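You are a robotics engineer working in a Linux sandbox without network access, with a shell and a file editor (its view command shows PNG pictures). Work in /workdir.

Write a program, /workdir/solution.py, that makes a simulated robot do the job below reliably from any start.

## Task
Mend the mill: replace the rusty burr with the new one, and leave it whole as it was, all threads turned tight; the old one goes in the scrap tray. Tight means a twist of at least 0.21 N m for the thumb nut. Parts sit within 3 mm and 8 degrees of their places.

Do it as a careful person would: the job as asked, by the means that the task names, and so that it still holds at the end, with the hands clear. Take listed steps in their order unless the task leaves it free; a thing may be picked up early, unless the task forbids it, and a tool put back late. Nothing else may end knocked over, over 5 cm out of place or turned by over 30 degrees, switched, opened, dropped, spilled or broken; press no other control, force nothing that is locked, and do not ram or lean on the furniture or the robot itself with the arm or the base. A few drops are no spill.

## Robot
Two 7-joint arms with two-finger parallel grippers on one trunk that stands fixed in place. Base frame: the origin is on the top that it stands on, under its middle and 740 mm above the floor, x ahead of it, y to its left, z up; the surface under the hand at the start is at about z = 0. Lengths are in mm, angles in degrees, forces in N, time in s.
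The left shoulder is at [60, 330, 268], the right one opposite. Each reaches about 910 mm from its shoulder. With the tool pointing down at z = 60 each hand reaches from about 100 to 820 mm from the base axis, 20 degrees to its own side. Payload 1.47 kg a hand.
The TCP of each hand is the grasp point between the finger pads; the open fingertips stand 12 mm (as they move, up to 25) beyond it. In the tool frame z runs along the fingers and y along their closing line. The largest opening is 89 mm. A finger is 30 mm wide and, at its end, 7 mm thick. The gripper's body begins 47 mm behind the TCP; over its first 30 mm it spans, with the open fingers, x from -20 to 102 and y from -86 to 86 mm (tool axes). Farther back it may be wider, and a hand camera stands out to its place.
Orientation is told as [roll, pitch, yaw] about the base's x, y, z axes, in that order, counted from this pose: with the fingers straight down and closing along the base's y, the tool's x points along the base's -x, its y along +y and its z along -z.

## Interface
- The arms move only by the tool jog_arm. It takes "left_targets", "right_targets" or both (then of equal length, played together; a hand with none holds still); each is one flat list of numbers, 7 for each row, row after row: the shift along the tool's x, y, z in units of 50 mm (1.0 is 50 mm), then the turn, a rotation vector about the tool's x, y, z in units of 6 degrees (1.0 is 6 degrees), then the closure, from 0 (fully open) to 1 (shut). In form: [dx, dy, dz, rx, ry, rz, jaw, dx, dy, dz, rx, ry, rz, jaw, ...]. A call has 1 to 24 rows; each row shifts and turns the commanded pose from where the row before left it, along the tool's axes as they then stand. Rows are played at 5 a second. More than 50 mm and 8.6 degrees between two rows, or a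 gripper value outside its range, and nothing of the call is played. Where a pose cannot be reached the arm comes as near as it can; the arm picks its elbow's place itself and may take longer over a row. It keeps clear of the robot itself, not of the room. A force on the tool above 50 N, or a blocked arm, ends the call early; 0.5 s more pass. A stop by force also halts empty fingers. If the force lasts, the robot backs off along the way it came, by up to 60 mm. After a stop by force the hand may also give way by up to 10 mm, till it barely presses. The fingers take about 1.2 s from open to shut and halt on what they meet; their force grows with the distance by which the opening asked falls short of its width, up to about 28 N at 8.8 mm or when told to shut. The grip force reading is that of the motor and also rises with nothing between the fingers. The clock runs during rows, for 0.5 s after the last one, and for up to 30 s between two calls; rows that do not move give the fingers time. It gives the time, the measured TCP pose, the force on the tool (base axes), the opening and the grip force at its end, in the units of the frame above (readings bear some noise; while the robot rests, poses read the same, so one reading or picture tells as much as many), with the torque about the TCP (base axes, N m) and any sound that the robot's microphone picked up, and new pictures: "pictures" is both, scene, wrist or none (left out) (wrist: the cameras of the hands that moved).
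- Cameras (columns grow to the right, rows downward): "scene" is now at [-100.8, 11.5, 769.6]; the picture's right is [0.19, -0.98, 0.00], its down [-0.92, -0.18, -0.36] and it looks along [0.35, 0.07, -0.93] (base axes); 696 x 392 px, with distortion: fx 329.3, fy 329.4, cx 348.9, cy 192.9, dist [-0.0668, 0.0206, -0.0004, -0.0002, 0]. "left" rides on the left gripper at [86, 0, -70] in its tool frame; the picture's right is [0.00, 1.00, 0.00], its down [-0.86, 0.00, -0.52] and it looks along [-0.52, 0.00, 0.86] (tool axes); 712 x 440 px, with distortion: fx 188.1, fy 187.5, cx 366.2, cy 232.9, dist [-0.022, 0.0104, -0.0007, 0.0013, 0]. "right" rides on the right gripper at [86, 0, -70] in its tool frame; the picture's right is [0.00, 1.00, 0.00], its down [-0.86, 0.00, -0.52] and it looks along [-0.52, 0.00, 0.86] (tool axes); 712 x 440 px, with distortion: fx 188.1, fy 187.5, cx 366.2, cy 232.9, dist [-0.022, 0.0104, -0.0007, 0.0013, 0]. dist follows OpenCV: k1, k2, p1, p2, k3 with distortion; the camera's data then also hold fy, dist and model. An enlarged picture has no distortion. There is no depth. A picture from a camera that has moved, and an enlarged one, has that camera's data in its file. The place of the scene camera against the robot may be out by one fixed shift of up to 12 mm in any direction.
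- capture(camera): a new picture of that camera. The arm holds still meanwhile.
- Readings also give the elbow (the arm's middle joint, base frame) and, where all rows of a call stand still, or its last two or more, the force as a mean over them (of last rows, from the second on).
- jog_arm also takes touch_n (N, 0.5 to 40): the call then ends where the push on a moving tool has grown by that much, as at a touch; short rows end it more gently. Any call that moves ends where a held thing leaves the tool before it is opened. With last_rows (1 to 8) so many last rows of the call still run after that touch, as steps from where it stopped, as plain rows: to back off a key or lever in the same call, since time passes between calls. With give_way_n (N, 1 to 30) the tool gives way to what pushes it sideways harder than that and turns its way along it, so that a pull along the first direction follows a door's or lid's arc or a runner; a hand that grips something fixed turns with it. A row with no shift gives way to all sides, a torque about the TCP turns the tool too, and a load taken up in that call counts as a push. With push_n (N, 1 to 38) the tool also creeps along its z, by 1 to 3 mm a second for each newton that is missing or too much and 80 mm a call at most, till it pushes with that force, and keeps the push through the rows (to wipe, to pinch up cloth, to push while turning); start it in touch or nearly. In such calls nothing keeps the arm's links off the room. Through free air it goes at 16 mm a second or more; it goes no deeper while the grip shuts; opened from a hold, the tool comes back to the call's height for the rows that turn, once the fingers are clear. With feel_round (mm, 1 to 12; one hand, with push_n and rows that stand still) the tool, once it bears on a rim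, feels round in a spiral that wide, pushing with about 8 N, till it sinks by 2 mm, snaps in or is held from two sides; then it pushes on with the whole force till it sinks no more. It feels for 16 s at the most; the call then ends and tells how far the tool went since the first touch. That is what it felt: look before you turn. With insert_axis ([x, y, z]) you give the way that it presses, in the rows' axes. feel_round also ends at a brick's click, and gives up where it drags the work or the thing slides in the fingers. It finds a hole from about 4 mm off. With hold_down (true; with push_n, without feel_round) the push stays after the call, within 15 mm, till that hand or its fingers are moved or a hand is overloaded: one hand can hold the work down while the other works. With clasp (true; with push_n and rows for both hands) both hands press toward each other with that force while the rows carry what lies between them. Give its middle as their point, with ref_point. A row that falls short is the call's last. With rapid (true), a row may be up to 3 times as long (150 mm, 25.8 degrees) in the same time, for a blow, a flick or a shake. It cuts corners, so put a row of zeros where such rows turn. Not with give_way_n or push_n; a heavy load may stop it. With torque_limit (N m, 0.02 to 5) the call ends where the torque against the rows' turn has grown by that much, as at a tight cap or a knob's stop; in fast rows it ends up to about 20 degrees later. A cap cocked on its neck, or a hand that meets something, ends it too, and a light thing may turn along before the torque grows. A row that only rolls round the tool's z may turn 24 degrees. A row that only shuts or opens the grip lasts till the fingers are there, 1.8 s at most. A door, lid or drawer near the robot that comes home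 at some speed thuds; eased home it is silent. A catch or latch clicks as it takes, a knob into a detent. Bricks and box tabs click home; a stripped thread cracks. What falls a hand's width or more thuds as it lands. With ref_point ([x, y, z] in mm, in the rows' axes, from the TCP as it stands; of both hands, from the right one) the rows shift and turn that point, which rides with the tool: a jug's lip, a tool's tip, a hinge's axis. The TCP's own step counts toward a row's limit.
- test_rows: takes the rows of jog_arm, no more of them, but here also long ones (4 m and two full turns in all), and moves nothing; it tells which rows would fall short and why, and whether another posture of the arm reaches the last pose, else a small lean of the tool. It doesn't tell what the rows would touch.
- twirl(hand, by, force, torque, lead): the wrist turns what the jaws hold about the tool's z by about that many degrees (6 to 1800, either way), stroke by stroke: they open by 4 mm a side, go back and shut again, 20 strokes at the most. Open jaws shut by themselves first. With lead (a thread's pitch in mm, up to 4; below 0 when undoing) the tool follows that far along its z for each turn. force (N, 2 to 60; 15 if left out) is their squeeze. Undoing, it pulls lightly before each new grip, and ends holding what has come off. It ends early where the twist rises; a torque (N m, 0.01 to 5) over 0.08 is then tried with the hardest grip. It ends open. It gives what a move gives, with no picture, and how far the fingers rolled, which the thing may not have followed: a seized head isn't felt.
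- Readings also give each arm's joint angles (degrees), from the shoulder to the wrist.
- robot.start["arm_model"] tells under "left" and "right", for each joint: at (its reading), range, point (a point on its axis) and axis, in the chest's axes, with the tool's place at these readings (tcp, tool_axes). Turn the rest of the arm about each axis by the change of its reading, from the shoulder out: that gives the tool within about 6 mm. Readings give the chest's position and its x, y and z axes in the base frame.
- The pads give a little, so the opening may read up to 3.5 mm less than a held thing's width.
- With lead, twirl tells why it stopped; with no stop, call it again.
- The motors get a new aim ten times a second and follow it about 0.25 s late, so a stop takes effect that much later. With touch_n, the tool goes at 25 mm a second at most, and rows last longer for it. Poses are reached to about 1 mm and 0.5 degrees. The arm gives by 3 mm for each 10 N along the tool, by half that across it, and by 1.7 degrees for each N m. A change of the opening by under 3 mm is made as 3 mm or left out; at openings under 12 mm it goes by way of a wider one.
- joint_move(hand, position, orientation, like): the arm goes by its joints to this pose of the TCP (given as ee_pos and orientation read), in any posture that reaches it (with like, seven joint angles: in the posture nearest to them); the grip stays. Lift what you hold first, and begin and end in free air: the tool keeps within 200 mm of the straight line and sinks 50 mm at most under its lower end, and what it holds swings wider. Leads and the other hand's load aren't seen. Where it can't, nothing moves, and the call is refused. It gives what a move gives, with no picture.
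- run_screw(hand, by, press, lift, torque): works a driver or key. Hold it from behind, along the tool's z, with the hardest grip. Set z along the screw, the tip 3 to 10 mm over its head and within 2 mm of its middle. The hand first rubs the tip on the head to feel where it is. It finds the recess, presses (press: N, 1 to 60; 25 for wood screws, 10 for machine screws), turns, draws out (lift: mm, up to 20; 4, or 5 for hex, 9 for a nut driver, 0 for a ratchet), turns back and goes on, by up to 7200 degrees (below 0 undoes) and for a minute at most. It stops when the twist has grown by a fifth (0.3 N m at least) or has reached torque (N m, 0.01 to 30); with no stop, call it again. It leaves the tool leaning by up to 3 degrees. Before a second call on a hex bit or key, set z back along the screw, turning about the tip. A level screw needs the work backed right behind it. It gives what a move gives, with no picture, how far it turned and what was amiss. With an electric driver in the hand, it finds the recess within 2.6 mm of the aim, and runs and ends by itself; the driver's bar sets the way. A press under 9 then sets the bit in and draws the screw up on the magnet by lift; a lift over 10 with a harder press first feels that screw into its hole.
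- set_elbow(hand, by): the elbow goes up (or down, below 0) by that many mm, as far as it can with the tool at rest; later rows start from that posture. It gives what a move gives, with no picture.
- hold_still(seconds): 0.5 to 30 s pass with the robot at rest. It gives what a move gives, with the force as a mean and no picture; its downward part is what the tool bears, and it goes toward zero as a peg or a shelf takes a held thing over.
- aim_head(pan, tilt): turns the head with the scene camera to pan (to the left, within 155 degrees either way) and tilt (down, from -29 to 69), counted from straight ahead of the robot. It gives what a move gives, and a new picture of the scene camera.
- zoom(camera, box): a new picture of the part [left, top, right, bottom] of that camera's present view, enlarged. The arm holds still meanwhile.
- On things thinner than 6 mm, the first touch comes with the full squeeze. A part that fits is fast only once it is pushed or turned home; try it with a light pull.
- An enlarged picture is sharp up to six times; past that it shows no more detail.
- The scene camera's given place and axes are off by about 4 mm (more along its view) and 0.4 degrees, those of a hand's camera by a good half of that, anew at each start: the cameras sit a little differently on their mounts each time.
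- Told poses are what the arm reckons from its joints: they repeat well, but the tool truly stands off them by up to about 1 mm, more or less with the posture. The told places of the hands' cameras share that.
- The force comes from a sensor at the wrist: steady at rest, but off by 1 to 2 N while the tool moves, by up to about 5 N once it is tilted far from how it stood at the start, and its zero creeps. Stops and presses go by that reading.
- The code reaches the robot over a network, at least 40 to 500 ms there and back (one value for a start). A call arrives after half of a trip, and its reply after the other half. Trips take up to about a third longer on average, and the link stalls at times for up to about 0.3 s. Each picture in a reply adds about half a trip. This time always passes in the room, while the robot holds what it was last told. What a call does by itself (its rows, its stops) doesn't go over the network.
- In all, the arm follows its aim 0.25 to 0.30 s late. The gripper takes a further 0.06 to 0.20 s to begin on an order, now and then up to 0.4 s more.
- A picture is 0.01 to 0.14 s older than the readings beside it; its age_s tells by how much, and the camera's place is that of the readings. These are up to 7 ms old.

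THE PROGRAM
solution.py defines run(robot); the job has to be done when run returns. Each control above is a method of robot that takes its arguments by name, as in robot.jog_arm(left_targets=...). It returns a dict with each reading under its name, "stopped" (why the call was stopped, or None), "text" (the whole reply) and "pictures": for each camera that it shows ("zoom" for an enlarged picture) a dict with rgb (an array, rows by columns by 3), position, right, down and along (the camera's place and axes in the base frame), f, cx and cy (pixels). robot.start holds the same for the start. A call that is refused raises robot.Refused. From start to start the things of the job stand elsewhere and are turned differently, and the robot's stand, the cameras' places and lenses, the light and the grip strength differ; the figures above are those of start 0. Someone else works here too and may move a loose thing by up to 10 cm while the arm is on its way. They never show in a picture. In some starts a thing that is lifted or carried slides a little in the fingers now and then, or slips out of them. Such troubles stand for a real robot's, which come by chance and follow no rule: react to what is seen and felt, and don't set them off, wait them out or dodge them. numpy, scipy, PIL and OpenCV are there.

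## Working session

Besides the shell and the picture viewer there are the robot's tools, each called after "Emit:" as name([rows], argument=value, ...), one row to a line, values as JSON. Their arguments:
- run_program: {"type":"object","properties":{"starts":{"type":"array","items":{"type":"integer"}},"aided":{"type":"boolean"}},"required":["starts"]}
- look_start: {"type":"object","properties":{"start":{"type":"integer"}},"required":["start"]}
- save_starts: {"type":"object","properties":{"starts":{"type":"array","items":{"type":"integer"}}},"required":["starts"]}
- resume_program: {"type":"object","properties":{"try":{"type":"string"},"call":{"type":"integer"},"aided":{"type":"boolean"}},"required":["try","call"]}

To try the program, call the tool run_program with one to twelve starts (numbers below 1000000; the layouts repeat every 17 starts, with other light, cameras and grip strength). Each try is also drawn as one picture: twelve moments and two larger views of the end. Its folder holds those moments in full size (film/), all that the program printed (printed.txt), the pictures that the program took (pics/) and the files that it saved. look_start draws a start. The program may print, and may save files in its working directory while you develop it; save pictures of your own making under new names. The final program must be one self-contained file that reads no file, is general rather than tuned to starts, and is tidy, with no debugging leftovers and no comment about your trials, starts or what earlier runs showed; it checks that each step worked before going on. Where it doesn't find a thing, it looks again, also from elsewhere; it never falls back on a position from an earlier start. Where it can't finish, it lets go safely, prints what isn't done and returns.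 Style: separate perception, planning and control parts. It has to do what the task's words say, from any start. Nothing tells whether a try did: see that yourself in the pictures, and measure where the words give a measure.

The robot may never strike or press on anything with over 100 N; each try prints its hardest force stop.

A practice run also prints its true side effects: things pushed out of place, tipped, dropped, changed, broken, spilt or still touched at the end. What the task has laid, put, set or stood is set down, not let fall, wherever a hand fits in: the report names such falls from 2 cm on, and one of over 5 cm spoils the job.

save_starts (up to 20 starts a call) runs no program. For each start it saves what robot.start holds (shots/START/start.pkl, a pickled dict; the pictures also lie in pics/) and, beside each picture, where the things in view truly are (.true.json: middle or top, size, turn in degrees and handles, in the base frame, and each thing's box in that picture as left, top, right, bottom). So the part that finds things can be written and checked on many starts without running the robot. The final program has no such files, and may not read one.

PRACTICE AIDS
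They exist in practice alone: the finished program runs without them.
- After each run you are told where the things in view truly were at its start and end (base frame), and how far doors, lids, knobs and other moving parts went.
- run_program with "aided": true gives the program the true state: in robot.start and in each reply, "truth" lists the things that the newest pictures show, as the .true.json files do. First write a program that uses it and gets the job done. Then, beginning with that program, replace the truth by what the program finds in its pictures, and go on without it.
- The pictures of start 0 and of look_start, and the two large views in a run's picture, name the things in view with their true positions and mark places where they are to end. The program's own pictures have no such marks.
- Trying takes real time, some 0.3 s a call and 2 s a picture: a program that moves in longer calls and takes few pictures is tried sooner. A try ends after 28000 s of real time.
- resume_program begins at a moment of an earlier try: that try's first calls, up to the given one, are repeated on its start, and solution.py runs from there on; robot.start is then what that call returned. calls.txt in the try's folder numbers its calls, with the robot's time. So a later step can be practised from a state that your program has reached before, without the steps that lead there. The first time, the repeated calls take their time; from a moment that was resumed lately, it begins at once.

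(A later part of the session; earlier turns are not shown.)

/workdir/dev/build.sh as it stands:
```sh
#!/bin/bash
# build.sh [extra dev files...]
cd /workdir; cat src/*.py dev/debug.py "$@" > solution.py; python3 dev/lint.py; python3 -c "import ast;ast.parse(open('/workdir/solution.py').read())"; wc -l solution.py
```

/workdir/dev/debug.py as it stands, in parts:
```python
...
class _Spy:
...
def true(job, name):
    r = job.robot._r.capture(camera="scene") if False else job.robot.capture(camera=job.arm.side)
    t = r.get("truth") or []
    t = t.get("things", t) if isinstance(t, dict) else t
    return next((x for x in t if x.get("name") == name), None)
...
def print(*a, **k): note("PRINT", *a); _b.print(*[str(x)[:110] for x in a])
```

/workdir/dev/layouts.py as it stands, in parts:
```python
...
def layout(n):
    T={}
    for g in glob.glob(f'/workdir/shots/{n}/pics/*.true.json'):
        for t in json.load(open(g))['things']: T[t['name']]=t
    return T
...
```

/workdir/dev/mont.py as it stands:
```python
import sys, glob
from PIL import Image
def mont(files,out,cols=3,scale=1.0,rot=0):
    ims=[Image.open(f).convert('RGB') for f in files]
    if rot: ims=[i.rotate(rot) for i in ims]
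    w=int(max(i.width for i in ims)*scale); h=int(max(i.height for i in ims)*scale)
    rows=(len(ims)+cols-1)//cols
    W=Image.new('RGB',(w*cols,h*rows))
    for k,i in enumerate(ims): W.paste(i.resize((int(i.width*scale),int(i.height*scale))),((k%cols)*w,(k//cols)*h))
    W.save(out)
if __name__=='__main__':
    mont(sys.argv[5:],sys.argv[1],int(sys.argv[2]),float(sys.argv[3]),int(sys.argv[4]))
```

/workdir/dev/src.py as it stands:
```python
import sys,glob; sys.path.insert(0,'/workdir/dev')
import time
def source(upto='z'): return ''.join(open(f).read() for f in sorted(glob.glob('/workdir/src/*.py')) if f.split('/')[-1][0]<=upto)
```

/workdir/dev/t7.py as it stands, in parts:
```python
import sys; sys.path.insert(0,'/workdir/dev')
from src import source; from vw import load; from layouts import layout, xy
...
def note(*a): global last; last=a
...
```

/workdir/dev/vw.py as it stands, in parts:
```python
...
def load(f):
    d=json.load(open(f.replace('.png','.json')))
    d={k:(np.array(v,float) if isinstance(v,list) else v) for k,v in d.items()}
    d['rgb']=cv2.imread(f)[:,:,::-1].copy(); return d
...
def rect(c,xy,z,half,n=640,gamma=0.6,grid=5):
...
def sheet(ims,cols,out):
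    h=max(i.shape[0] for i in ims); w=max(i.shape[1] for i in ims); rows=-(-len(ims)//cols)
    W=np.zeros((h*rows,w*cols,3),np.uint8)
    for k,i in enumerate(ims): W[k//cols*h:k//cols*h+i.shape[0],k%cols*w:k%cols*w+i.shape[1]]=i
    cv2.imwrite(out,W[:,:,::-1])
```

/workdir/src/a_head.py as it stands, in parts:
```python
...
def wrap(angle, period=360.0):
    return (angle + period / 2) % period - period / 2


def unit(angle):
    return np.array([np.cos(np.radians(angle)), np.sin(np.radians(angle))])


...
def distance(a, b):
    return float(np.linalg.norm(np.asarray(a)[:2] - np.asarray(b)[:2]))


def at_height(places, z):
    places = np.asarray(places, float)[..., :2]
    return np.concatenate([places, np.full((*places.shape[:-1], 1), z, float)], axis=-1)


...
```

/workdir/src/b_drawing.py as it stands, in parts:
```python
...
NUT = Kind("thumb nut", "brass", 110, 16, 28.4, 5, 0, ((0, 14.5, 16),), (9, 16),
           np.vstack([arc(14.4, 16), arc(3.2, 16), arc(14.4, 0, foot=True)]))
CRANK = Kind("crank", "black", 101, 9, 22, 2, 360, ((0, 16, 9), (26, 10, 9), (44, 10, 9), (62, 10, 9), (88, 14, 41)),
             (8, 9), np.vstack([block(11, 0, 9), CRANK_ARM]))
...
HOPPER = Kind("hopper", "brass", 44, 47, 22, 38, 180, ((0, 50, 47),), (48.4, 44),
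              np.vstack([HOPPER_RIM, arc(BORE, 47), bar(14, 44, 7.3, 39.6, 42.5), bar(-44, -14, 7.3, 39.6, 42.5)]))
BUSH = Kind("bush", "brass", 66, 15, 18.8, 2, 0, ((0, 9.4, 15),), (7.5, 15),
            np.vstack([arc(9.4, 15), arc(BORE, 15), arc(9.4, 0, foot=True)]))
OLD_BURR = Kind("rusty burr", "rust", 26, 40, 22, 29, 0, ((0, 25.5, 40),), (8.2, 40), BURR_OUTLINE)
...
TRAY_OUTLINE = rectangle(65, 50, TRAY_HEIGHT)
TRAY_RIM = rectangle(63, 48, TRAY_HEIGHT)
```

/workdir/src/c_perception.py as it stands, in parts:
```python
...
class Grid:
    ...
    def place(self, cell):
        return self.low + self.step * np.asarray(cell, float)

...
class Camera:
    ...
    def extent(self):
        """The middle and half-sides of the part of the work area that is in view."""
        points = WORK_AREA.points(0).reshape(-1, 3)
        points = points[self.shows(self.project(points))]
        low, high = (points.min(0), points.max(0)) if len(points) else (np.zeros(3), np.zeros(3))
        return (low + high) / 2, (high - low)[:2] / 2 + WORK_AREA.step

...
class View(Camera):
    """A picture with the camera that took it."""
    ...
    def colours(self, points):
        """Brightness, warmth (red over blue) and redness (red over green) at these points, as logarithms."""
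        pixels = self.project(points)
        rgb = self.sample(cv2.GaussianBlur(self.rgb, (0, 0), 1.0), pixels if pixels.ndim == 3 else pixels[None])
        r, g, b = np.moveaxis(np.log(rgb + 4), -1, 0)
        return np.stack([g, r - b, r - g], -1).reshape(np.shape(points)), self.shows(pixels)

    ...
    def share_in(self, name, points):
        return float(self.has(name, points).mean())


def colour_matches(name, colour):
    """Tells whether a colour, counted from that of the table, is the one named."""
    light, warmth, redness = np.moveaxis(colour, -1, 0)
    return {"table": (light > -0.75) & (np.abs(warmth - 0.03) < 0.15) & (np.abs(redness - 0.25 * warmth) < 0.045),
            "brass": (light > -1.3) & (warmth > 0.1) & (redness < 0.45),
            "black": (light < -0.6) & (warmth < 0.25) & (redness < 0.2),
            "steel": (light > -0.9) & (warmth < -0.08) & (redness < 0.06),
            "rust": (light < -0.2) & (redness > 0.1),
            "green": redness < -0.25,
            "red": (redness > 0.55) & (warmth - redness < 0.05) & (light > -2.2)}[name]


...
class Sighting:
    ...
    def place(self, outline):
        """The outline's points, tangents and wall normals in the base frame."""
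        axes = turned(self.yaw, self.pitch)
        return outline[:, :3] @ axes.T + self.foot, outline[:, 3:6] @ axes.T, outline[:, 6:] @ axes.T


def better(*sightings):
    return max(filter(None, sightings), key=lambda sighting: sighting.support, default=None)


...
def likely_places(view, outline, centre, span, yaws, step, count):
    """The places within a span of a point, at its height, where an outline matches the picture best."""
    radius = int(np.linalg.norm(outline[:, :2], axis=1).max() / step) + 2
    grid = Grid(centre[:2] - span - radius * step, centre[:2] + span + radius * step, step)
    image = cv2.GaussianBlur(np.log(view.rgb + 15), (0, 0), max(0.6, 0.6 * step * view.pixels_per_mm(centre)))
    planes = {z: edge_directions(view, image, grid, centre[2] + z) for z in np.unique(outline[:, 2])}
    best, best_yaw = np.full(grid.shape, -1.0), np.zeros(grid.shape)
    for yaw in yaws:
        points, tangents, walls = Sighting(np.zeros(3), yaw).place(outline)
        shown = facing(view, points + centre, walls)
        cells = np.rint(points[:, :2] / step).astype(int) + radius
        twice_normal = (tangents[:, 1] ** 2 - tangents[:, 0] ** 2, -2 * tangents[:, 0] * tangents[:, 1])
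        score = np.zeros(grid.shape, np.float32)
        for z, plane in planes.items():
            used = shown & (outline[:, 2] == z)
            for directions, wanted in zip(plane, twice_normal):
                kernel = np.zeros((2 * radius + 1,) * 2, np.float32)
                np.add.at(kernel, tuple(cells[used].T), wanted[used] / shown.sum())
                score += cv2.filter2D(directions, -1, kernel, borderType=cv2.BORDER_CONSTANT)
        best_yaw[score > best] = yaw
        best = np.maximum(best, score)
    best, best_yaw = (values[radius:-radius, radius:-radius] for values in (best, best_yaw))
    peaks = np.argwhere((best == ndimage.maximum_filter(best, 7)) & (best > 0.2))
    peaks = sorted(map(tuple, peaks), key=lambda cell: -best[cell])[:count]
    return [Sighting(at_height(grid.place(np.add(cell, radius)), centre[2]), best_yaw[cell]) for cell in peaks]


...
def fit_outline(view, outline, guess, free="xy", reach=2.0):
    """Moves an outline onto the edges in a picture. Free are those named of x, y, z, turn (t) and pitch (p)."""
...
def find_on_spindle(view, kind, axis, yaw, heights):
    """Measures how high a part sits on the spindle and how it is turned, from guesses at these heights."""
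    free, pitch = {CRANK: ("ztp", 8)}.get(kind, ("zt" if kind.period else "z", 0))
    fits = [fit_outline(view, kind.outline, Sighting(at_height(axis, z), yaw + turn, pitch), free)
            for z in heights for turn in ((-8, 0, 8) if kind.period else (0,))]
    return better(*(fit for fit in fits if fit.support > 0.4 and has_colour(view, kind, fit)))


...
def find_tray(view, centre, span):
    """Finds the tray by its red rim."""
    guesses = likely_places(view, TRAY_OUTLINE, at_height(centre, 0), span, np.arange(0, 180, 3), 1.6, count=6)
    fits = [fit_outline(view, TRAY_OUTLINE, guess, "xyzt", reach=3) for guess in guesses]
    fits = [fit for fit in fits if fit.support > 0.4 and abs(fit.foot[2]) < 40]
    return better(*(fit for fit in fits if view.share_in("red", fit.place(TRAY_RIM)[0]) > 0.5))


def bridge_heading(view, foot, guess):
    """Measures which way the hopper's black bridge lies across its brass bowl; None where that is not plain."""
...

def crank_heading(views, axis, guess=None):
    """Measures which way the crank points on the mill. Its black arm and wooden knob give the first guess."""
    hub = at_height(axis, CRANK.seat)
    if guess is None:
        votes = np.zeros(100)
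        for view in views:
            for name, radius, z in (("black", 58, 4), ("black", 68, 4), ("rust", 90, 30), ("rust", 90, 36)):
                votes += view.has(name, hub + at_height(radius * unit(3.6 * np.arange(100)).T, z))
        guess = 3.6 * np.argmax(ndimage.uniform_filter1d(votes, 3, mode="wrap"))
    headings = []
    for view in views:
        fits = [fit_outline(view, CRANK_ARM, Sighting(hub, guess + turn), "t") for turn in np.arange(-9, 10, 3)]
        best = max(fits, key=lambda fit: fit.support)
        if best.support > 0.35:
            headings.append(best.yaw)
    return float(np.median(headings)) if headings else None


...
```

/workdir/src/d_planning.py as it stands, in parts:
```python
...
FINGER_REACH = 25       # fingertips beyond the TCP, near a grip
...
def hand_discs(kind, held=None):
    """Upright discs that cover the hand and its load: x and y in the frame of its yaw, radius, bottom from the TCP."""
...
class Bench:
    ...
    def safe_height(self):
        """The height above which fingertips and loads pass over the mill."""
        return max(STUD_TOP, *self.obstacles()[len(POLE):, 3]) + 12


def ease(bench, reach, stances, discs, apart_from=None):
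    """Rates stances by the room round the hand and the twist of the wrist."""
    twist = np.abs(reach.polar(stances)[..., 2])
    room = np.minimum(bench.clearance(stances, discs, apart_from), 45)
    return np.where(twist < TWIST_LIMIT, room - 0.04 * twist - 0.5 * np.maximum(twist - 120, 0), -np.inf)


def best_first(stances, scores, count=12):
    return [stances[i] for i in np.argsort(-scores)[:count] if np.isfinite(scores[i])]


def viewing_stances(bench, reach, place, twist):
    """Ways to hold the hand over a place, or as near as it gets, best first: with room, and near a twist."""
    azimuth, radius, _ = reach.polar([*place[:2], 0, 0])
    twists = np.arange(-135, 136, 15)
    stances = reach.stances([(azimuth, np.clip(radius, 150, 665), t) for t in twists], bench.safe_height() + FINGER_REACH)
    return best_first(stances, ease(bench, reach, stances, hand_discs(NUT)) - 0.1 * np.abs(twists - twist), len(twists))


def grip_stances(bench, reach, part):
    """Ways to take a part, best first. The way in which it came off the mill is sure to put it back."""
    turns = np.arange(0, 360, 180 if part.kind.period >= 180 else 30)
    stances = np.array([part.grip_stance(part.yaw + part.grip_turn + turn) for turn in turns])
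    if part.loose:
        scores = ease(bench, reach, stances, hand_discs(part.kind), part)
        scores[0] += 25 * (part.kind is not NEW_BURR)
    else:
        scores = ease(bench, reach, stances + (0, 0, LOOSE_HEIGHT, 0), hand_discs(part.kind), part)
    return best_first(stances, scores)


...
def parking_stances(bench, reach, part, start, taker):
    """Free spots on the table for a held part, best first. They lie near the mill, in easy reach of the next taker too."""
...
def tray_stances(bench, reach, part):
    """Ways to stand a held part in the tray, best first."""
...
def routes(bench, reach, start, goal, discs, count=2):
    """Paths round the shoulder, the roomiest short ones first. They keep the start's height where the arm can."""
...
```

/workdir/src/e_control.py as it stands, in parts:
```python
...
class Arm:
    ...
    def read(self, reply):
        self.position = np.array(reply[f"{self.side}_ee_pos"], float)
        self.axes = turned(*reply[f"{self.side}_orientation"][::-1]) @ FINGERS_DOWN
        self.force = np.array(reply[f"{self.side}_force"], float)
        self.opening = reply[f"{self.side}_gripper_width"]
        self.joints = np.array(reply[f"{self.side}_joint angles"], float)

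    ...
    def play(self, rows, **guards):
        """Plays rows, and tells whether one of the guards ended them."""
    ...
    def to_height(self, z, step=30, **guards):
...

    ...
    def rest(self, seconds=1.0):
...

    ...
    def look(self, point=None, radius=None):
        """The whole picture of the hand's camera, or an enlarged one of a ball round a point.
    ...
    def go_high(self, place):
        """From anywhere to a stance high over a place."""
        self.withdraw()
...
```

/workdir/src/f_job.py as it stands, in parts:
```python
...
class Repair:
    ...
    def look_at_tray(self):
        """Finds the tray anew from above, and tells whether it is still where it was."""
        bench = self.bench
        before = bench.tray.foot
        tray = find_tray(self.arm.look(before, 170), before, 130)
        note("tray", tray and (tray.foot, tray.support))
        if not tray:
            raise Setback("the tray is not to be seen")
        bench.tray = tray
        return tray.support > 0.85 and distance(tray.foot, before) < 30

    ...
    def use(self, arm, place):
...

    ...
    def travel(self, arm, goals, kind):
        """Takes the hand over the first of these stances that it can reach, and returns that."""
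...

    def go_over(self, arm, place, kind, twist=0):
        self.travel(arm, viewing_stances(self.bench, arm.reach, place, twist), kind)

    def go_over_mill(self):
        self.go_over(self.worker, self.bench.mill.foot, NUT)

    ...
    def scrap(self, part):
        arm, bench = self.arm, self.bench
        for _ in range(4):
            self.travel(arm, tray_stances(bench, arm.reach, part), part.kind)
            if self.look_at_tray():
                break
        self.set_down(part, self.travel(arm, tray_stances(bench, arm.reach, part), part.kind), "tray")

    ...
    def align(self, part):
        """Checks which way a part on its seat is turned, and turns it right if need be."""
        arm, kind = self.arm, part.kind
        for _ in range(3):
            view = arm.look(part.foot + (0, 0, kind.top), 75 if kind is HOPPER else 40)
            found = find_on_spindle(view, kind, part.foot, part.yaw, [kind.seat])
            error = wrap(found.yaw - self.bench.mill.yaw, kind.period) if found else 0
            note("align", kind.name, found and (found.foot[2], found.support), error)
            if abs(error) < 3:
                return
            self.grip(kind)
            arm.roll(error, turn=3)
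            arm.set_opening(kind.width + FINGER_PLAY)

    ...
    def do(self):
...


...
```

```bash
cd /workdir; cat > dev/t6.py <<'E'
import sys; sys.path.insert(0,'/workdir/dev')
from vw import *
ims=[]
for f,ax in (('033_start9/pics/329',(212,-300)),('033_start12/pics/317',(262,-250)),('028_start7/pics/327',(262,-200))):
    c=load(f'runs/{f}_zoom.png'); ims.append(rect(c,ax,86.5,56,420,0.45,10))
for f,ax in (('033_start9/pics/329',(212,-300)),('033_start12/pics/317',(262,-250)),('028_start7/pics/327',(262,-200))):
    c=load(f'runs/{f}_zoom.png'); g=cv2.GaussianBlur(c['rgb'].astype(np.float32),(0,0),2); w=np.log(g[...,0]+4)-np.log(g[...,2]+4)
    c['rgb']=np.repeat(np.clip(w*120+60,0,255)[...,None],3,2).astype(np.uint8); ims.append(rect(c,ax,86.5,56,420,1,10))
sheet(ims,3,'/tmp/m.png')
E
python3 dev/t6.py
```

```text
(no output)
```

View /tmp/m.png

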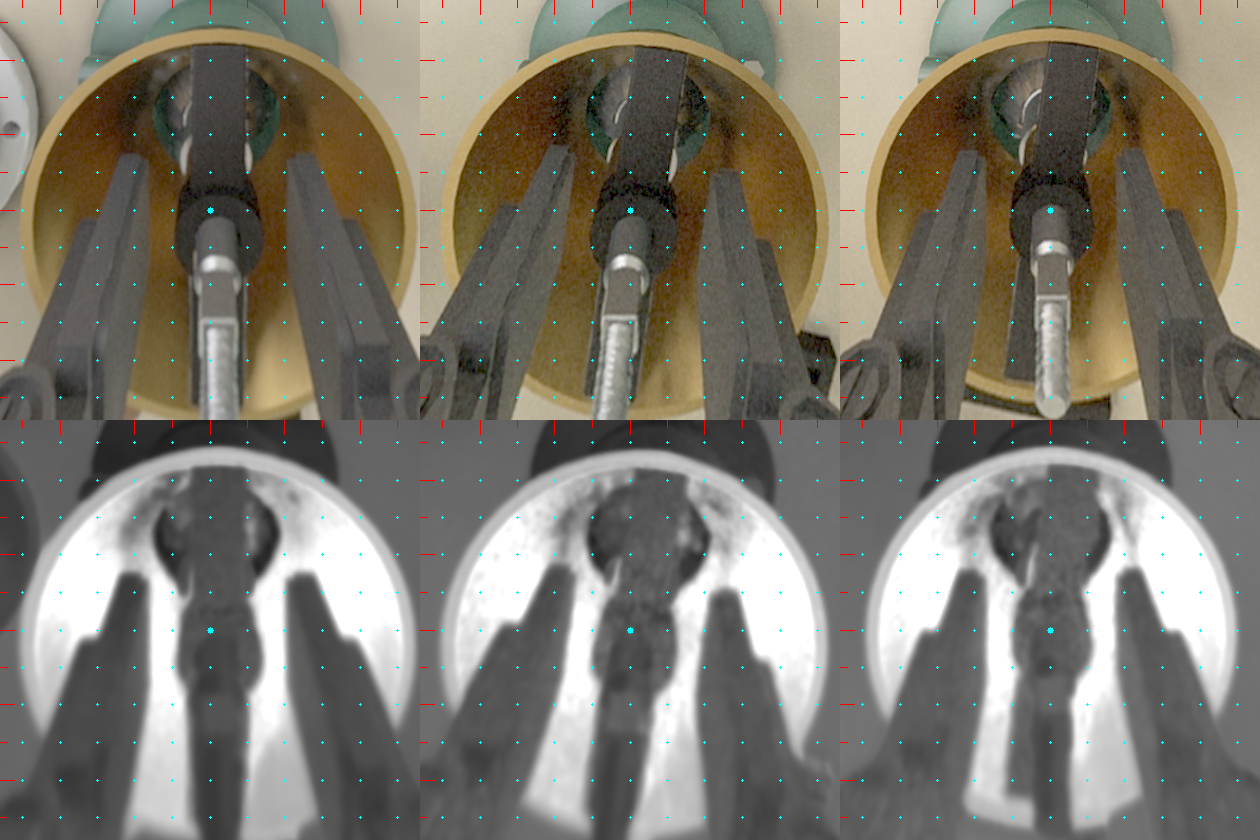

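```bash
cd /workdir; python3 - <<'E'
p='/workdir/src/c_perception.py'; s=open(p).read()
s=s.replace('''    fits = [fit_outline(view, TRAY_OUTLINE, guess, "xyzt", reach=3) for guess in guesses]
    fits = [fit for fit in fits if fit.support > 0.4 and abs(fit.foot[2]) < 40]
    return better(*(fit for fit in fits if view.share_in("red", fit.place(TRAY_RIM)[0]) > 0.5))
''','''    return better(*(guess for guess in guesses if view.share_in("red", guess.place(TRAY_RIM)[0]) > 0.5))
''')
s=s.replace('''    return [Sighting(at_height(grid.place(np.add(cell, radius)), centre[2]), best_yaw[cell]) for cell in peaks]''',
'''    return [Sighting(at_height(grid.place(np.add(cell, radius)), centre[2]), best_yaw[cell], support=best[cell])
            for cell in peaks]''')
open(p,'w').write(s)
E
python3 dev/t7.py | grep -v "^0"
```

```text
     009:[17.  0.  0.] 1 0.97 | 010:- | 033:- | 249:[-0.8  2.   0. ] 1 0.73 | 252:[ 2.4 -1.2  0. ] 1 0.72 | 256:[ 4.  -1.2  0. ] 1 0.71 | 259:[ 4.  -1.2  0. ] 1 0.73 0.3
     010:[17.4  1.4  0. ] -1 0.92 | 011:[17.4  2.2  0. ] -1 0.92 | 200:- | 203:- | 206:- | 210:- | 483:[-0.8  2.   0. ] -1 0.96 0.3
     009:[-4.6 18.   0. ] 0 0.6 | 010:- | 199:[-2.4 -1.2  0. ] 0 0.77 | 609:[-2.4 -1.2  0. ] 0 0.93 | 610:[-2.4 -1.2  0. ] 0 0.93 0.3
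     009:[ 4.2 -1.2  0. ] 2 0.95 | 010:- | 200:[-0.8 -2.8  0. ] 2 0.7 | 475:[0.8 0.4 0. ] -1 0.95 | 476:[0.8 0.4 0. ] -1 0.95 0.3
     010:[12.8 -7.4  0. ] -1 0.97 | 011:[12.8 -6.6  0. ] -1 0.96 | 229:- | 233:[4. 2. 0.] -1 0.78 | 237:[4.  3.6 0. ] -1 0.78 | 241:[4.  3.6 0. ] -1 0.79 | 301:- 0.3
     009:[ 1.2 -3.8  0. ] 1 0.97 | 010:- | 055:- | 076:- | 272:[-2.4  0.4  0. ] -2 0.68 | 547:- | 552:[-2.4  2.   0. ] 1 0.95 0.3
     010:[ 2.2 14.6  0. ] -1 0.96 | 011:- | 232:[ 0.8 -1.2  0. ] -1 0.74 | 493:[ 0.8 -1.2  0. ] -1 0.97 | 495:[ 0.8 -1.2  0. ] -1 0.98 0.3
     009:[2.8 0.2 0. ] 0 0.96 | 010:- | 245:[-0.8 -2.8  0. ] 0 0.69 | 258:- | 510:[0.8 0.4 0. ] 0 0.97 | 512:[0.8 0.4 0. ] 0 0.97 0.3
     009:[12.6 -1.4  0. ] 1 0.95 | 010:- | 254:[0.8 0.4 0. ] 1 0.79 0.3
     009:- | 010:- | 233:[2.4 2.  0. ] 0 0.94 | 498:[4.  0.4 0. ] 0 0.96 | 501:[2.4 0.4 0. ] 0 0.96 0.3
```

```bash
cd /workdir; cat > dev/t8.py <<'E'
import sys; sys.path.insert(0,'/workdir/dev')
from src import source; from vw import load; from layouts import layout, xy
exec(source('c')); np.set_printoptions(precision=2,suppress=True)
for f,n in (('028_start4/pics/200',4),('028_start4/pics/210',4),('033_start10/pics/229',10),('033_start9/pics/010',9),('033_start11/pics/272',11)):
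    v=View(load(f'runs/{f}_zoom.png')); tr=xy(layout(n)['scrap tray'])
    c,s=(v.extent() if '010' in f[-3:] else (tr+(30,-20),130))
    for g in likely_places(v,TRAY_OUTLINE,at_height(c,0),s,np.arange(0,180,3),1.6,count=3):
        col=v.colours(g.place(TRAY_RIM)[0])[0]-v.table_colour
        print(f,g.foot[:2]-tr,round(g.support,2),round(v.share_in('red',g.place(TRAY_RIM)[0]),2),np.percentile(col,[25,50,75],axis=0).T.round(2).tolist())
E
python3 dev/t8.py; python3 dev/mont.py /tmp/m.png 2 0.8 0 runs/028_start4/pics/200_zoom.png runs/033_start9/pics/010_zoom.png
```

```text
028_start4/pics/200 [-0.8 -1.2] 0.71 0.42 [[-1.57, -1.17, -0.83], [0.38, 0.59, 1.02], [0.34, 0.64, 1.08]]
028_start4/pics/200 [12.   6.8] 0.63 0.42 [[-1.28, -0.92, -0.64], [0.14, 0.47, 0.67], [0.06, 0.36, 0.8]]
028_start4/pics/200 [40.8 18. ] 0.44 0.26 [[-1.04, -0.64, -0.1], [0.04, 0.3, 0.5], [0.02, 0.39, 0.61]]
028_start4/pics/210 [-5.6 -2.8] 0.73 0.28 [[-1.42, -1.09, -0.62], [0.3, 0.41, 0.63], [0.34, 0.47, 0.77]]
028_start4/pics/210 [12.   6.8] 0.65 0.45 [[-1.22, -0.88, -0.66], [0.14, 0.52, 0.65], [0.06, 0.38, 0.77]]
028_start4/pics/210 [37.6 19.6] 0.46 0.47 [[-1.03, -0.59, -0.1], [0.05, 0.41, 0.55], [0.02, 0.53, 0.68]]
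033_start10/pics/229 [7.2 2. ] 0.68 0.47 [[-1.52, -1.26, -0.98], [0.37, 0.51, 0.97], [0.34, 0.55, 1.09]]
033_start10/pics/229 [18.4  3.6] 0.63 0.41 [[-1.31, -0.87, -0.62], [0.09, 0.46, 0.7], [0.04, 0.38, 0.81]]
033_start10/pics/229 [   0.8 -143.6] 0.48 0.0 [[-1.22, -0.4, 0.19], [-0.1, 0.02, 1.04], [-0.02, 0.02, 0.29]]
033_start9/pics/010 [-0.6 -7.8] 0.75 0.49 [[-1.61, -1.05, -0.67], [0.27, 0.75, 0.91], [0.28, 0.84, 0.99]]
033_start9/pics/010 [ 277.8 -211. ] 0.52 0.0 [[-0.29, 0.11, 0.2], [-0.24, -0.23, -0.22], [-0.07, -0.06, -0.06]]
033_start9/pics/010 [316.2   0.2] 0.48 0.0 [[-0.36, 0.21, 0.29], [-0.24, -0.23, -0.19], [-0.06, -0.06, -0.04]]
033_start11/pics/272 [-2.4  0.4] 0.68 0.68 [[-1.26, -1.08, -0.88], [0.45, 0.64, 0.81], [0.41, 0.74, 0.89]]
033_start11/pics/272 [  8.8 -17.2] 0.6 0.49 [[-1.3, -0.86, -0.37], [0.08, 0.51, 0.62], [0.04, 0.5, 0.76]]
033_start11/pics/272 [ -7.2 -20.4] 0.56 0.52 [[-1.2, -1.05, -0.9], [0.03, 0.55, 0.76], [0.01, 0.67, 0.87]]
```

View /tmp/m.png

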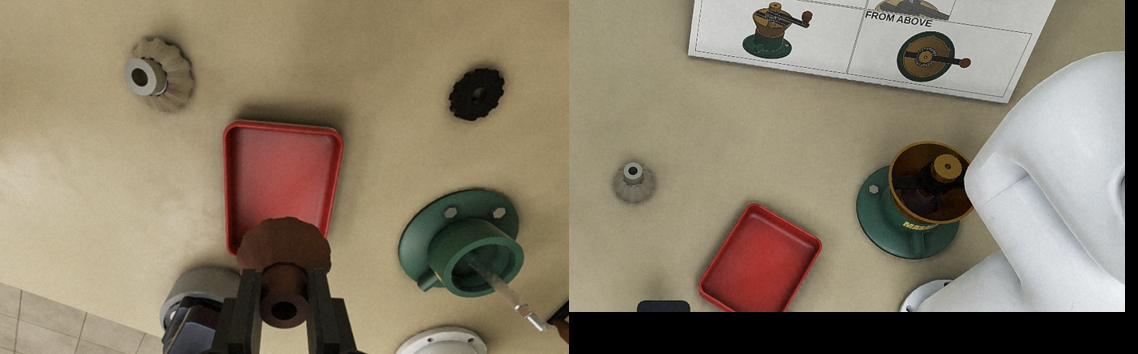

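```bash
cd /workdir; python3 - <<'E'
p='/workdir/src/c_perception.py'; s=open(p).read()
s=s.replace('''            "green": redness < -0.25,
            "red": (redness > 0.55) & (warmth - redness < 0.05) & (light > -2.2)}[name]''','''            "red": (redness > 0.28) & (warmth - redness < 0.12)}[name]''')
s=s.replace('''    return better(*(guess for guess in guesses if view.share_in("red", guess.place(TRAY_RIM)[0]) > 0.5))''',
'''    return better(*(guess for guess in guesses if guess.support > 0.5 and view.share_in("red", guess.place(TRAY_RIM)[0]) > 0.5))''')
open(p,'w').write(s)
p='/workdir/src/d_planning.py'; s=open(p).read()
a=s.index('def viewing_stances'); b=s.index('def grip_stances')
s=s[:a]+'''def viewing_stances(bench, reach, place, twist, aside):
    """Ways to hold the hand over a place, so far aside that the camera is nearer to it, best first.

    They have room, lie within reach, and come near to a wanted twist.
    """
    twists = np.arange(-135, 136, 15)
    yaws = reach.polar([*place[:2], 0, 0])[0] + 180 + twists
    polar = reach.polar([(*(place[:2] + aside * unit(yaw)), 0, yaw) for yaw in yaws])
    polar[:, 1] = np.clip(polar[:, 1], 150, 665)
    stances = reach.stances(polar, bench.safe_height() + FINGER_REACH)
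    return best_first(stances, ease(bench, reach, stances, hand_discs(NUT)) - 0.1 * np.abs(twists - twist), len(twists))


'''+s[b:]
open(p,'w').write(s)
p='/workdir/src/f_job.py'; s=open(p).read()
s=s.replace('''    def go_over(self, arm, place, kind, twist=0):
        self.travel(arm, viewing_stances(self.bench, arm.reach, place, twist), kind)
''','''    def go_over(self, arm, place, kind, twist=0, aside=45):
        self.travel(arm, viewing_stances(self.bench, arm.reach, place, twist, aside), kind)
''').replace("self.go_over(self.worker, self.bench.mill.foot, NUT)","self.go_over(self.worker, self.bench.mill.foot, NUT, aside=0)")
s=s.replace('''            self.travel(arm, tray_stances(bench, arm.reach, part), part.kind)
            if self.look_at_tray():''','''            self.go_over(arm, bench.tray.foot, part.kind)
            if self.look_at_tray():''')
s=s.replace("tray.support > 0.85 and distance(tray.foot, before) < 30","distance(tray.foot, before) < 30")
s=s.replace('''            found = find_on_spindle(view, kind, part.foot, part.yaw, [kind.seat])
            error = wrap(found.yaw - self.bench.mill.yaw, kind.period) if found else 0
            note("align", kind.name, found and (found.foot[2], found.support), error)
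''','''            heading = seated_heading(view, kind, part.foot, part.yaw)
            error = 0 if heading is None else wrap(heading - self.bench.mill.yaw, kind.period)
            note("align", kind.name, heading, error)
''')
open(p,'w').write(s)
p='/workdir/src/c_perception.py'; s=open(p).read()
s=s.replace('''def crank_heading(''','''def seated_heading(view, kind, foot, guess):
    if kind is HOPPER:
        return bridge_heading(view, foot, guess)
    found = find_on_spindle(view, kind, foot, guess, [foot[2]])
    return found and found.yaw


def crank_heading(''')
open(p,'w').write(s)
E
python3 dev/t7.py | grep -v "^0" | cut -c1-150 | head -5
cat > dev/h_drop.py <<'E'
def drop(self, part, taker=None):
    arm = self.arm
    goal = parking_stances(self.bench, arm.reach, part, arm.stance, arm.reach)[0]
    h = self.bench.safe_height() + part.grip_offset[2]
    arm.to_height(h); self.use(arm, goal)
    path = routes(self.bench, arm.reach, arm.stance, np.array([*goal[:2], h, goal[3]]), hand_discs(part.kind, part))[0]
    rows = arm.rows(path, 28, 8); arm.jaw = 1 - (part.kind.width + 10) / 88.8
    k = 1 + (int(self.robot.start["right_ee_pos"][0]) + len(part.kind.name)) % 4
    for r in rows[-k:]: r[6] = arm.jaw
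    part.place = "lost"
    try: arm.play(rows)
    except Setback: pass
    arm.rest(2)
    name = {BUSH: "brass bush", HOPPER: "brass hopper", CRANK: "mill crank"}.get(part.kind, part.kind.name)
    t = true(self, name)
    if t is None:
        arm.go_high(goal); t = true(self, name)
    print("DROP", name, k, len(rows), np.round(goal[:2]), t and (t["centre"], t.get("size")))
    part.foot = at_height(t["centre"] if t else goal, 0); part.place = "tray" if part.kind is OLD_BURR else "table"
    if t:
        self.go_over(arm, part.foot, part.kind); arm.look(part.foot + (0, 0, 15), 100)
Repair.park = drop; Repair.scrap = drop
def run(robot):
    job = Repair(_Spy(robot)); job.steps = job.steps[:8]; job.do()
E
dev/build.sh dev/h_drop.py | grep -v "unused local"
```

```text
     009:[17.  0.  0.] 1 0.97 | 010:- | 033:- | 249:[-0.8  2.   0. ] 1 0.73 | 252:[ 2.4 -1.2  0. ] 1 0.72 | 256:[ 4.  -1.2  0. ] 1 0.71 | 259:[ 4.  -1
     010:[17.4  1.4  0. ] -1 0.92 | 011:[17.4  2.2  0. ] -1 0.92 | 200:[-0.8 -1.2  0. ] -1 0.71 | 203:[-5.6 -2.8  0. ] -1 0.71 | 206:[-5.6 -2.8  0. ] 
     009:[-4.6 18.   0. ] 0 0.6 | 010:- | 199:[-2.4 -1.2  0. ] 0 0.77 | 609:[-2.4 -1.2  0. ] 0 0.93 | 610:[-2.4 -1.2  0. ] 0 0.93 0.3
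     009:[ 4.2 -1.2  0. ] 2 0.95 | 010:- | 200:[-0.8 -2.8  0. ] 2 0.7 | 475:[0.8 0.4 0. ] -1 0.95 | 476:[0.8 0.4 0. ] -1 0.95 0.3
     010:[12.8 -7.4  0. ] -1 0.97 | 011:[12.8 -6.6  0. ] -1 0.96 | 229:[7.2 2.  0. ] 5 0.68 | 233:[4. 2. 0.] -1 0.78 | 237:[4.  3.6 0. ] -1 0.78 | 241
unused top: ['restored']
unused methods: []
1519 solution.py
```

Emit:
run_program(starts=[0,2,4,6,7,12], aided=true)

```text
start 0: the program ran to its end; ended at 301 s after 210 calls; force stops 0; side effects: chakki worn was dropped, not set down; chakki collar was dropped, not set down; chakki nut was dropped, not set down; chakki hopper was dropped, not set down; picture: runs/034_start0/film.png
truly, at the start (base frame, mm): new burr middle [105.0, -14.0, 20.0], turned -28.0 degrees; brass hopper middle [212.0, -100.0, 68.0], turned -90.0 degrees; notched collar middle [212.0, -100.0, 96.0], turned -90.0 degrees; mill crank middle [212.0, -145.0, 121.0], turned -90.0 degrees; thumb nut middle [212.0, -100.0, 118.0], turned -90.0 degrees; rusty burr middle [212.0, -100.0, 46.0], turned -90.0 degrees; scrap tray top [247.0, 167.0, 4.0], turned 88.0 degrees; leaflet middle [512.0, -68.0, 133.0], turned -92.0 degrees; scrap tray middle [247.0, 167.0, 13.0], turned 88.0 degrees
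truly, at the end (base frame, mm): new burr middle [105.0, -14.0, 20.0], turned -28.0 degrees; brass bush middle [137.0, 80.0, 8.0], turned -138.0 degrees; brass hopper middle [318.0, -335.0, 24.0], turned 180.0 degrees; notched collar middle [223.0, -5.0, 5.0], turned -158.0 degrees; mill crank middle [248.0, -201.0, 13.0], turned 170.0 degrees; thumb nut middle [289.0, 9.0, 8.0], turned 85.0 degrees; rusty burr middle [291.0, -143.0, 20.0], turned -145.0 degrees; scrap tray top [247.0, 167.0, 4.0], turned 88.0 degrees; leaflet middle [512.0, -68.0, 133.0], turned -92.0 degrees
DROP thumb nut 3 20 [300.  20.] ([289.0, 9.0, 8.0], [29.0, 29.0, 16.0])
DROP mill crank 3 20 [ 280. -260.] ([245.0, -190.0, 13.0], [112.0, 24.0, 41.0])
DROP notched collar 4 10 [120. 100.] ([223.0, -5.0, 5.0], [38.0, 38.0, 10.0])
DROP brass hopper 4 20 [ 320. -361.] ([318.0, -335.0, 24.0], [100.0, 100.0, 47.0])
DROP brass bush 2 10 [120. 100.] ([137.0, 80.0, 8.0], [19.0, 19.0, 15.0])
DROP rusty burr 4 7 [ 319. -220.] ([291.0, -143.0, 20.0], [51.0, 51.0, 40.0])
The mill is mended.

start 2: the program ran to its end; ended at 371 s after 214 calls; force stops 0; side effects: chakki worn was dropped, not set down; chakki hopper was dropped, not set down; chakki nut was dropped, not set down; chakki collar was dropped, not set down; picture: runs/034_start2/film.png
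truly, at the start (base frame, mm): new burr middle [268.0, 41.0, 20.0], turned 11.0 degrees; brass hopper middle [212.0, -100.0, 68.0], turned -90.0 degrees; notched collar middle [212.0, -100.0, 96.0], turned -90.0 degrees; mill crank middle [212.0, -145.0, 121.0], turned -90.0 degrees; thumb nut middle [212.0, -100.0, 118.0], turned -90.0 degrees; rusty burr middle [212.0, -100.0, 46.0], turned -90.0 degrees; scrap tray top [254.0, 323.0, 4.0], turned 141.0 degrees; leaflet middle [512.0, 31.0, 133.0], turned -75.0 degrees
truly, at the end (base frame, mm): new burr middle [268.0, 41.0, 20.0], turned 11.0 degrees; brass bush middle [236.0, 110.0, 8.0], turned -107.0 degrees; brass hopper middle [156.0, 67.0, 24.0], turned -102.0 degrees; notched collar middle [343.0, -227.0, 19.0], turned -158.0 degrees; mill crank middle [253.0, -178.0, 13.0], turned -170.0 degrees; thumb nut middle [419.0, -283.0, 8.0], turned 81.0 degrees; rusty burr middle [338.0, -320.0, 20.0], turned -164.0 degrees; scrap tray top [254.0, 323.0, 4.0], turned 141.0 degrees
DROP thumb nut 4 20 [ 320. -240.] ([419.0, -283.0, 8.0], [29.0, 29.0, 16.0])
DROP mill crank 4 20 [ 281. -260.] ([253.0, -178.0, 13.0], [112.0, 24.0, 41.0])
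DROP notched collar 1 20 [ 340. -221.] ([343.0, -227.0, 19.0], [38.0, 38.0, 10.0])
DROP brass hopper 1 10 [161.  80.] ([156.0, 67.0, 24.0], [100.0, 100.0, 47.0])
DROP brass bush 3 20 [240. 161.] ([236.0, 110.0, 8.0], [19.0, 19.0, 15.0])
DROP rusty burr 1 20 [ 341. -321.] ([338.0, -320.0, 20.0], [51.0, 51.0, 40.0])
The mill is mended.

start 4: the program ran to its end; ended at 377 s after 209 calls; force stops 0; side effects: chakki worn was dropped, not set down; chakki crank was dropped, not set down; chakki collar was dropped, not set down; chakki nut was dropped, not set down; picture: runs/034_start4/film.png
truly, at the start (base frame, mm): new burr middle [203.0, 129.0, 20.0], turned 59.0 degrees; brass bush middle [212.0, -200.0, 74.0], turned -90.0 degrees; brass hopper middle [212.0, -200.0, 68.0], turned -90.0 degrees; notched collar middle [212.0, -200.0, 96.0], turned -90.0 degrees; mill crank middle [212.0, -245.0, 121.0], turned -90.0 degrees; thumb nut middle [212.0, -200.0, 118.0], turned -90.0 degrees; rusty burr middle [212.0, -200.0, 46.0], turned -90.0 degrees; scrap tray top [165.0, -3.0, 4.0], turned -155.0 degrees; leaflet middle [513.0, -75.0, 133.0], turned -83.0 degrees
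truly, at the end (base frame, mm): new burr middle [203.0, 129.0, 20.0], turned 59.0 degrees; brass bush middle [426.0, -249.0, 9.0], turned 88.0 degrees; brass hopper middle [227.0, -480.0, 24.0], turned 140.0 degrees; notched collar middle [310.0, -113.0, 5.0], turned -53.0 degrees; mill crank middle [344.0, -376.0, 13.0], turned -107.0 degrees; thumb nut middle [321.0, -302.0, 8.0], turned -45.0 degrees; rusty burr middle [448.0, -341.0, 20.0], turned -125.0 degrees; scrap tray top [165.0, -3.0, 4.0], turned -155.0 degrees; leaflet middle [513.0, -75.0, 133.0], turned -83.0 degrees
DROP thumb nut 1 40 [ 320. -300.] ([321.0, -302.0, 8.0], [29.0, 29.0, 16.0])
DROP mill crank 1 20 [ 280. -380.] ([344.0, -376.0, 13.0], [112.0, 24.0, 41.0])
DROP notched collar 2 10 [ 320. -100.] ([310.0, -113.0, 5.0], [38.0, 38.0, 10.0])
DROP brass hopper 2 20 [ 220. -500.] ([227.0, -480.0, 24.0], [100.0, 100.0, 47.0])
DROP brass bush 4 7 [ 320. -220.] ([426.0, -249.0, 9.0], [19.0, 19.0, 15.0])
DROP rusty burr 2 20 [ 440. -421.] ([448.0, -341.0, 20.0], [51.0, 51.0, 40.0])
The mill is mended.

start 6: the program ran to its end; ended at 318 s after 209 calls; force stops 0; side effects: chakki nut was dropped, not set down; chakki hopper was dropped, not set down; chakki collar was dropped, not set down; chakki crank was dropped, not set down; picture: runs/034_start6/film.png
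truly, at the start (base frame, mm): new burr middle [163.0, -8.0, 20.0], turned -109.0 degrees; brass hopper middle [262.0, -200.0, 68.0], turned -90.0 degrees; notched collar middle [262.0, -200.0, 96.0], turned -90.0 degrees; mill crank middle [262.0, -245.0, 121.0], turned -90.0 degrees; thumb nut middle [262.0, -200.0, 118.0], turned -90.0 degrees; rusty burr middle [262.0, -200.0, 46.0], turned -90.0 degrees; scrap tray top [238.0, 202.0, 4.0], turned -80.0 degrees; leaflet middle [523.0, 43.0, 133.0], turned -71.0 degrees
truly, at the end (base frame, mm): new burr middle [163.0, -8.0, 20.0], turned -109.0 degrees; brass bush middle [205.0, -87.0, 8.0], turned 23.0 degrees; brass hopper middle [285.0, -335.0, 24.0], turned -171.0 degrees; notched collar middle [401.0, -320.0, 5.0], turned -121.0 degrees; mill crank middle [439.0, -236.0, 13.0], turned 92.0 degrees; thumb nut middle [300.0, -78.0, 8.0], turned 62.0 degrees; rusty burr middle [279.0, 19.0, 20.0], turned -48.0 degrees; scrap tray top [238.0, 202.0, 4.0], turned -80.0 degrees; leaflet middle [523.0, 43.0, 133.0], turned -71.0 degrees; scrap tray middle [238.0, 202.0, 13.0], turned -80.0 degrees
DROP thumb nut 3 20 [300. -60.] ([300.0, -78.0, 8.0], [29.0, 29.0, 16.0])
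DROP mill crank 3 20 [ 380. -320.] ([439.0, -236.0, 13.0], [112.0, 24.0, 41.0])
DROP notched collar 4 20 [ 360. -340.] ([401.0, -320.0, 5.0], [38.0, 38.0, 10.0])
DROP brass hopper 4 20 [ 280. -360.] ([285.0, -335.0, 24.0], [100.0, 100.0, 47.0])
DROP brass bush 2 20 [200. -80.] ([205.0, -87.0, 8.0], [19.0, 19.0, 15.0])
DROP rusty burr 4 20 [279.  20.] ([279.0, 19.0, 20.0], [51.0, 51.0, 40.0])
The mill is mended.

start 7: the program ran to its end; ended at 307 s after 205 calls; force stops 0; side effects: chakki worn was dropped, not set down; chakki nut was dropped, not set down; chakki crank was dropped, not set down; chakki collar was dropped, not set down; picture: runs/034_start7/film.png
truly, at the start (base frame, mm): new burr middle [222.0, -23.0, 20.0], turned -86.0 degrees; brass bush middle [262.0, -200.0, 74.0], turned -90.0 degrees; brass hopper middle [262.0, -200.0, 68.0], turned -90.0 degrees; notched collar middle [262.0, -200.0, 96.0], turned -90.0 degrees; mill crank middle [262.0, -245.0, 121.0], turned -90.0 degrees; thumb nut middle [262.0, -200.0, 118.0], turned -90.0 degrees; rusty burr middle [262.0, -200.0, 46.0], turned -90.0 degrees; scrap tray top [159.0, 150.0, 4.0], turned -92.0 degrees; leaflet middle [561.0, -136.0, 133.0], turned -108.0 degrees
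truly, at the end (base frame, mm): 
DROP thumb nut 3 20 [340. -80.] ([431.0, -122.0, 8.0], [29.0, 29.0, 16.0])
DROP mill crank 3 20 [ 280. -380.] ([317.0, -305.0, 13.0], [112.0, 24.0, 41.0])
DROP notched collar 4 7 [340. -81.] ([312.0, -119.0, 5.0], [38.0, 38.0, 10.0])
DROP brass hopper 4 10 [341.  -0.] None
DROP brass bush 2 7 [ 140. -120.] None
DROP rusty burr 4 20 [ 240. -461.] None
The mill is mended.

start 12: the program ran to its end; ended at 340 s after 208 calls; force stops 0; side effects: chakki worn was dropped, not set down; chakki crank was dropped, not set down; chakki nut was dropped, not set down; chakki collar was dropped, not set down; picture: runs/034_start12/film.png
truly, at the start (base frame, mm): new burr middle [200.0, -107.0, 20.0], turned 157.0 degrees; brass bush middle [262.0, -250.0, 74.0], turned -90.0 degrees; brass hopper middle [262.0, -250.0, 68.0], turned -90.0 degrees; notched collar middle [262.0, -250.0, 96.0], turned -90.0 degrees; mill crank middle [262.0, -295.0, 121.0], turned -90.0 degrees; thumb nut middle [262.0, -250.0, 118.0], turned -90.0 degrees; rusty burr middle [262.0, -250.0, 46.0], turned -90.0 degrees; scrap tray top [209.0, 107.0, 4.0], turned -62.0 degrees; leaflet middle [597.0, -162.0, 133.0], turned -91.0 degrees; scrap tray middle [209.0, 107.0, 13.0], turned -62.0 degrees
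truly, at the end (base frame, mm): new burr middle [199.0, -107.0, 20.0], turned 157.0 degrees; brass bush middle [350.0, -148.0, 8.0], turned -56.0 degrees; brass hopper middle [246.0, -404.0, 24.0], turned 168.0 degrees; notched collar middle [317.0, -203.0, 9.0], turned -19.0 degrees; mill crank middle [375.0, -405.0, 21.0], turned 168.0 degrees; thumb nut middle [259.0, -91.0, 15.0], turned 169.0 degrees; rusty burr middle [297.0, -138.0, 20.0], turned -6.0 degrees; scrap tray top [209.0, 107.0, 4.0], turned -62.0 degrees; leaflet middle [597.0, -162.0, 133.0], turned -91.0 degrees
DROP thumb nut 3 20 [ 360. -140.] ([259.0, -91.0, 15.0], [29.0, 29.0, 16.0])
DROP mill crank 3 20 [ 340. -400.] ([375.0, -405.0, 21.0], [112.0, 24.0, 41.0])
DROP notched collar 4 7 [ 361. -140.] ([317.0, -203.0, 9.0], [38.0, 38.0, 10.0])
DROP brass hopper 4 20 [ 259. -440.] ([246.0, -404.0, 24.0], [100.0, 100.0, 47.0])
DROP brass bush 2 7 [ 360. -120.] ([347.0, -147.0, 8.0], [19.0, 19.0, 15.0])
DROP rusty burr 4 10 [341. -60.] ([297.0, -138.0, 20.0], [51.0, 51.0, 40.0])
The mill is mended.
```

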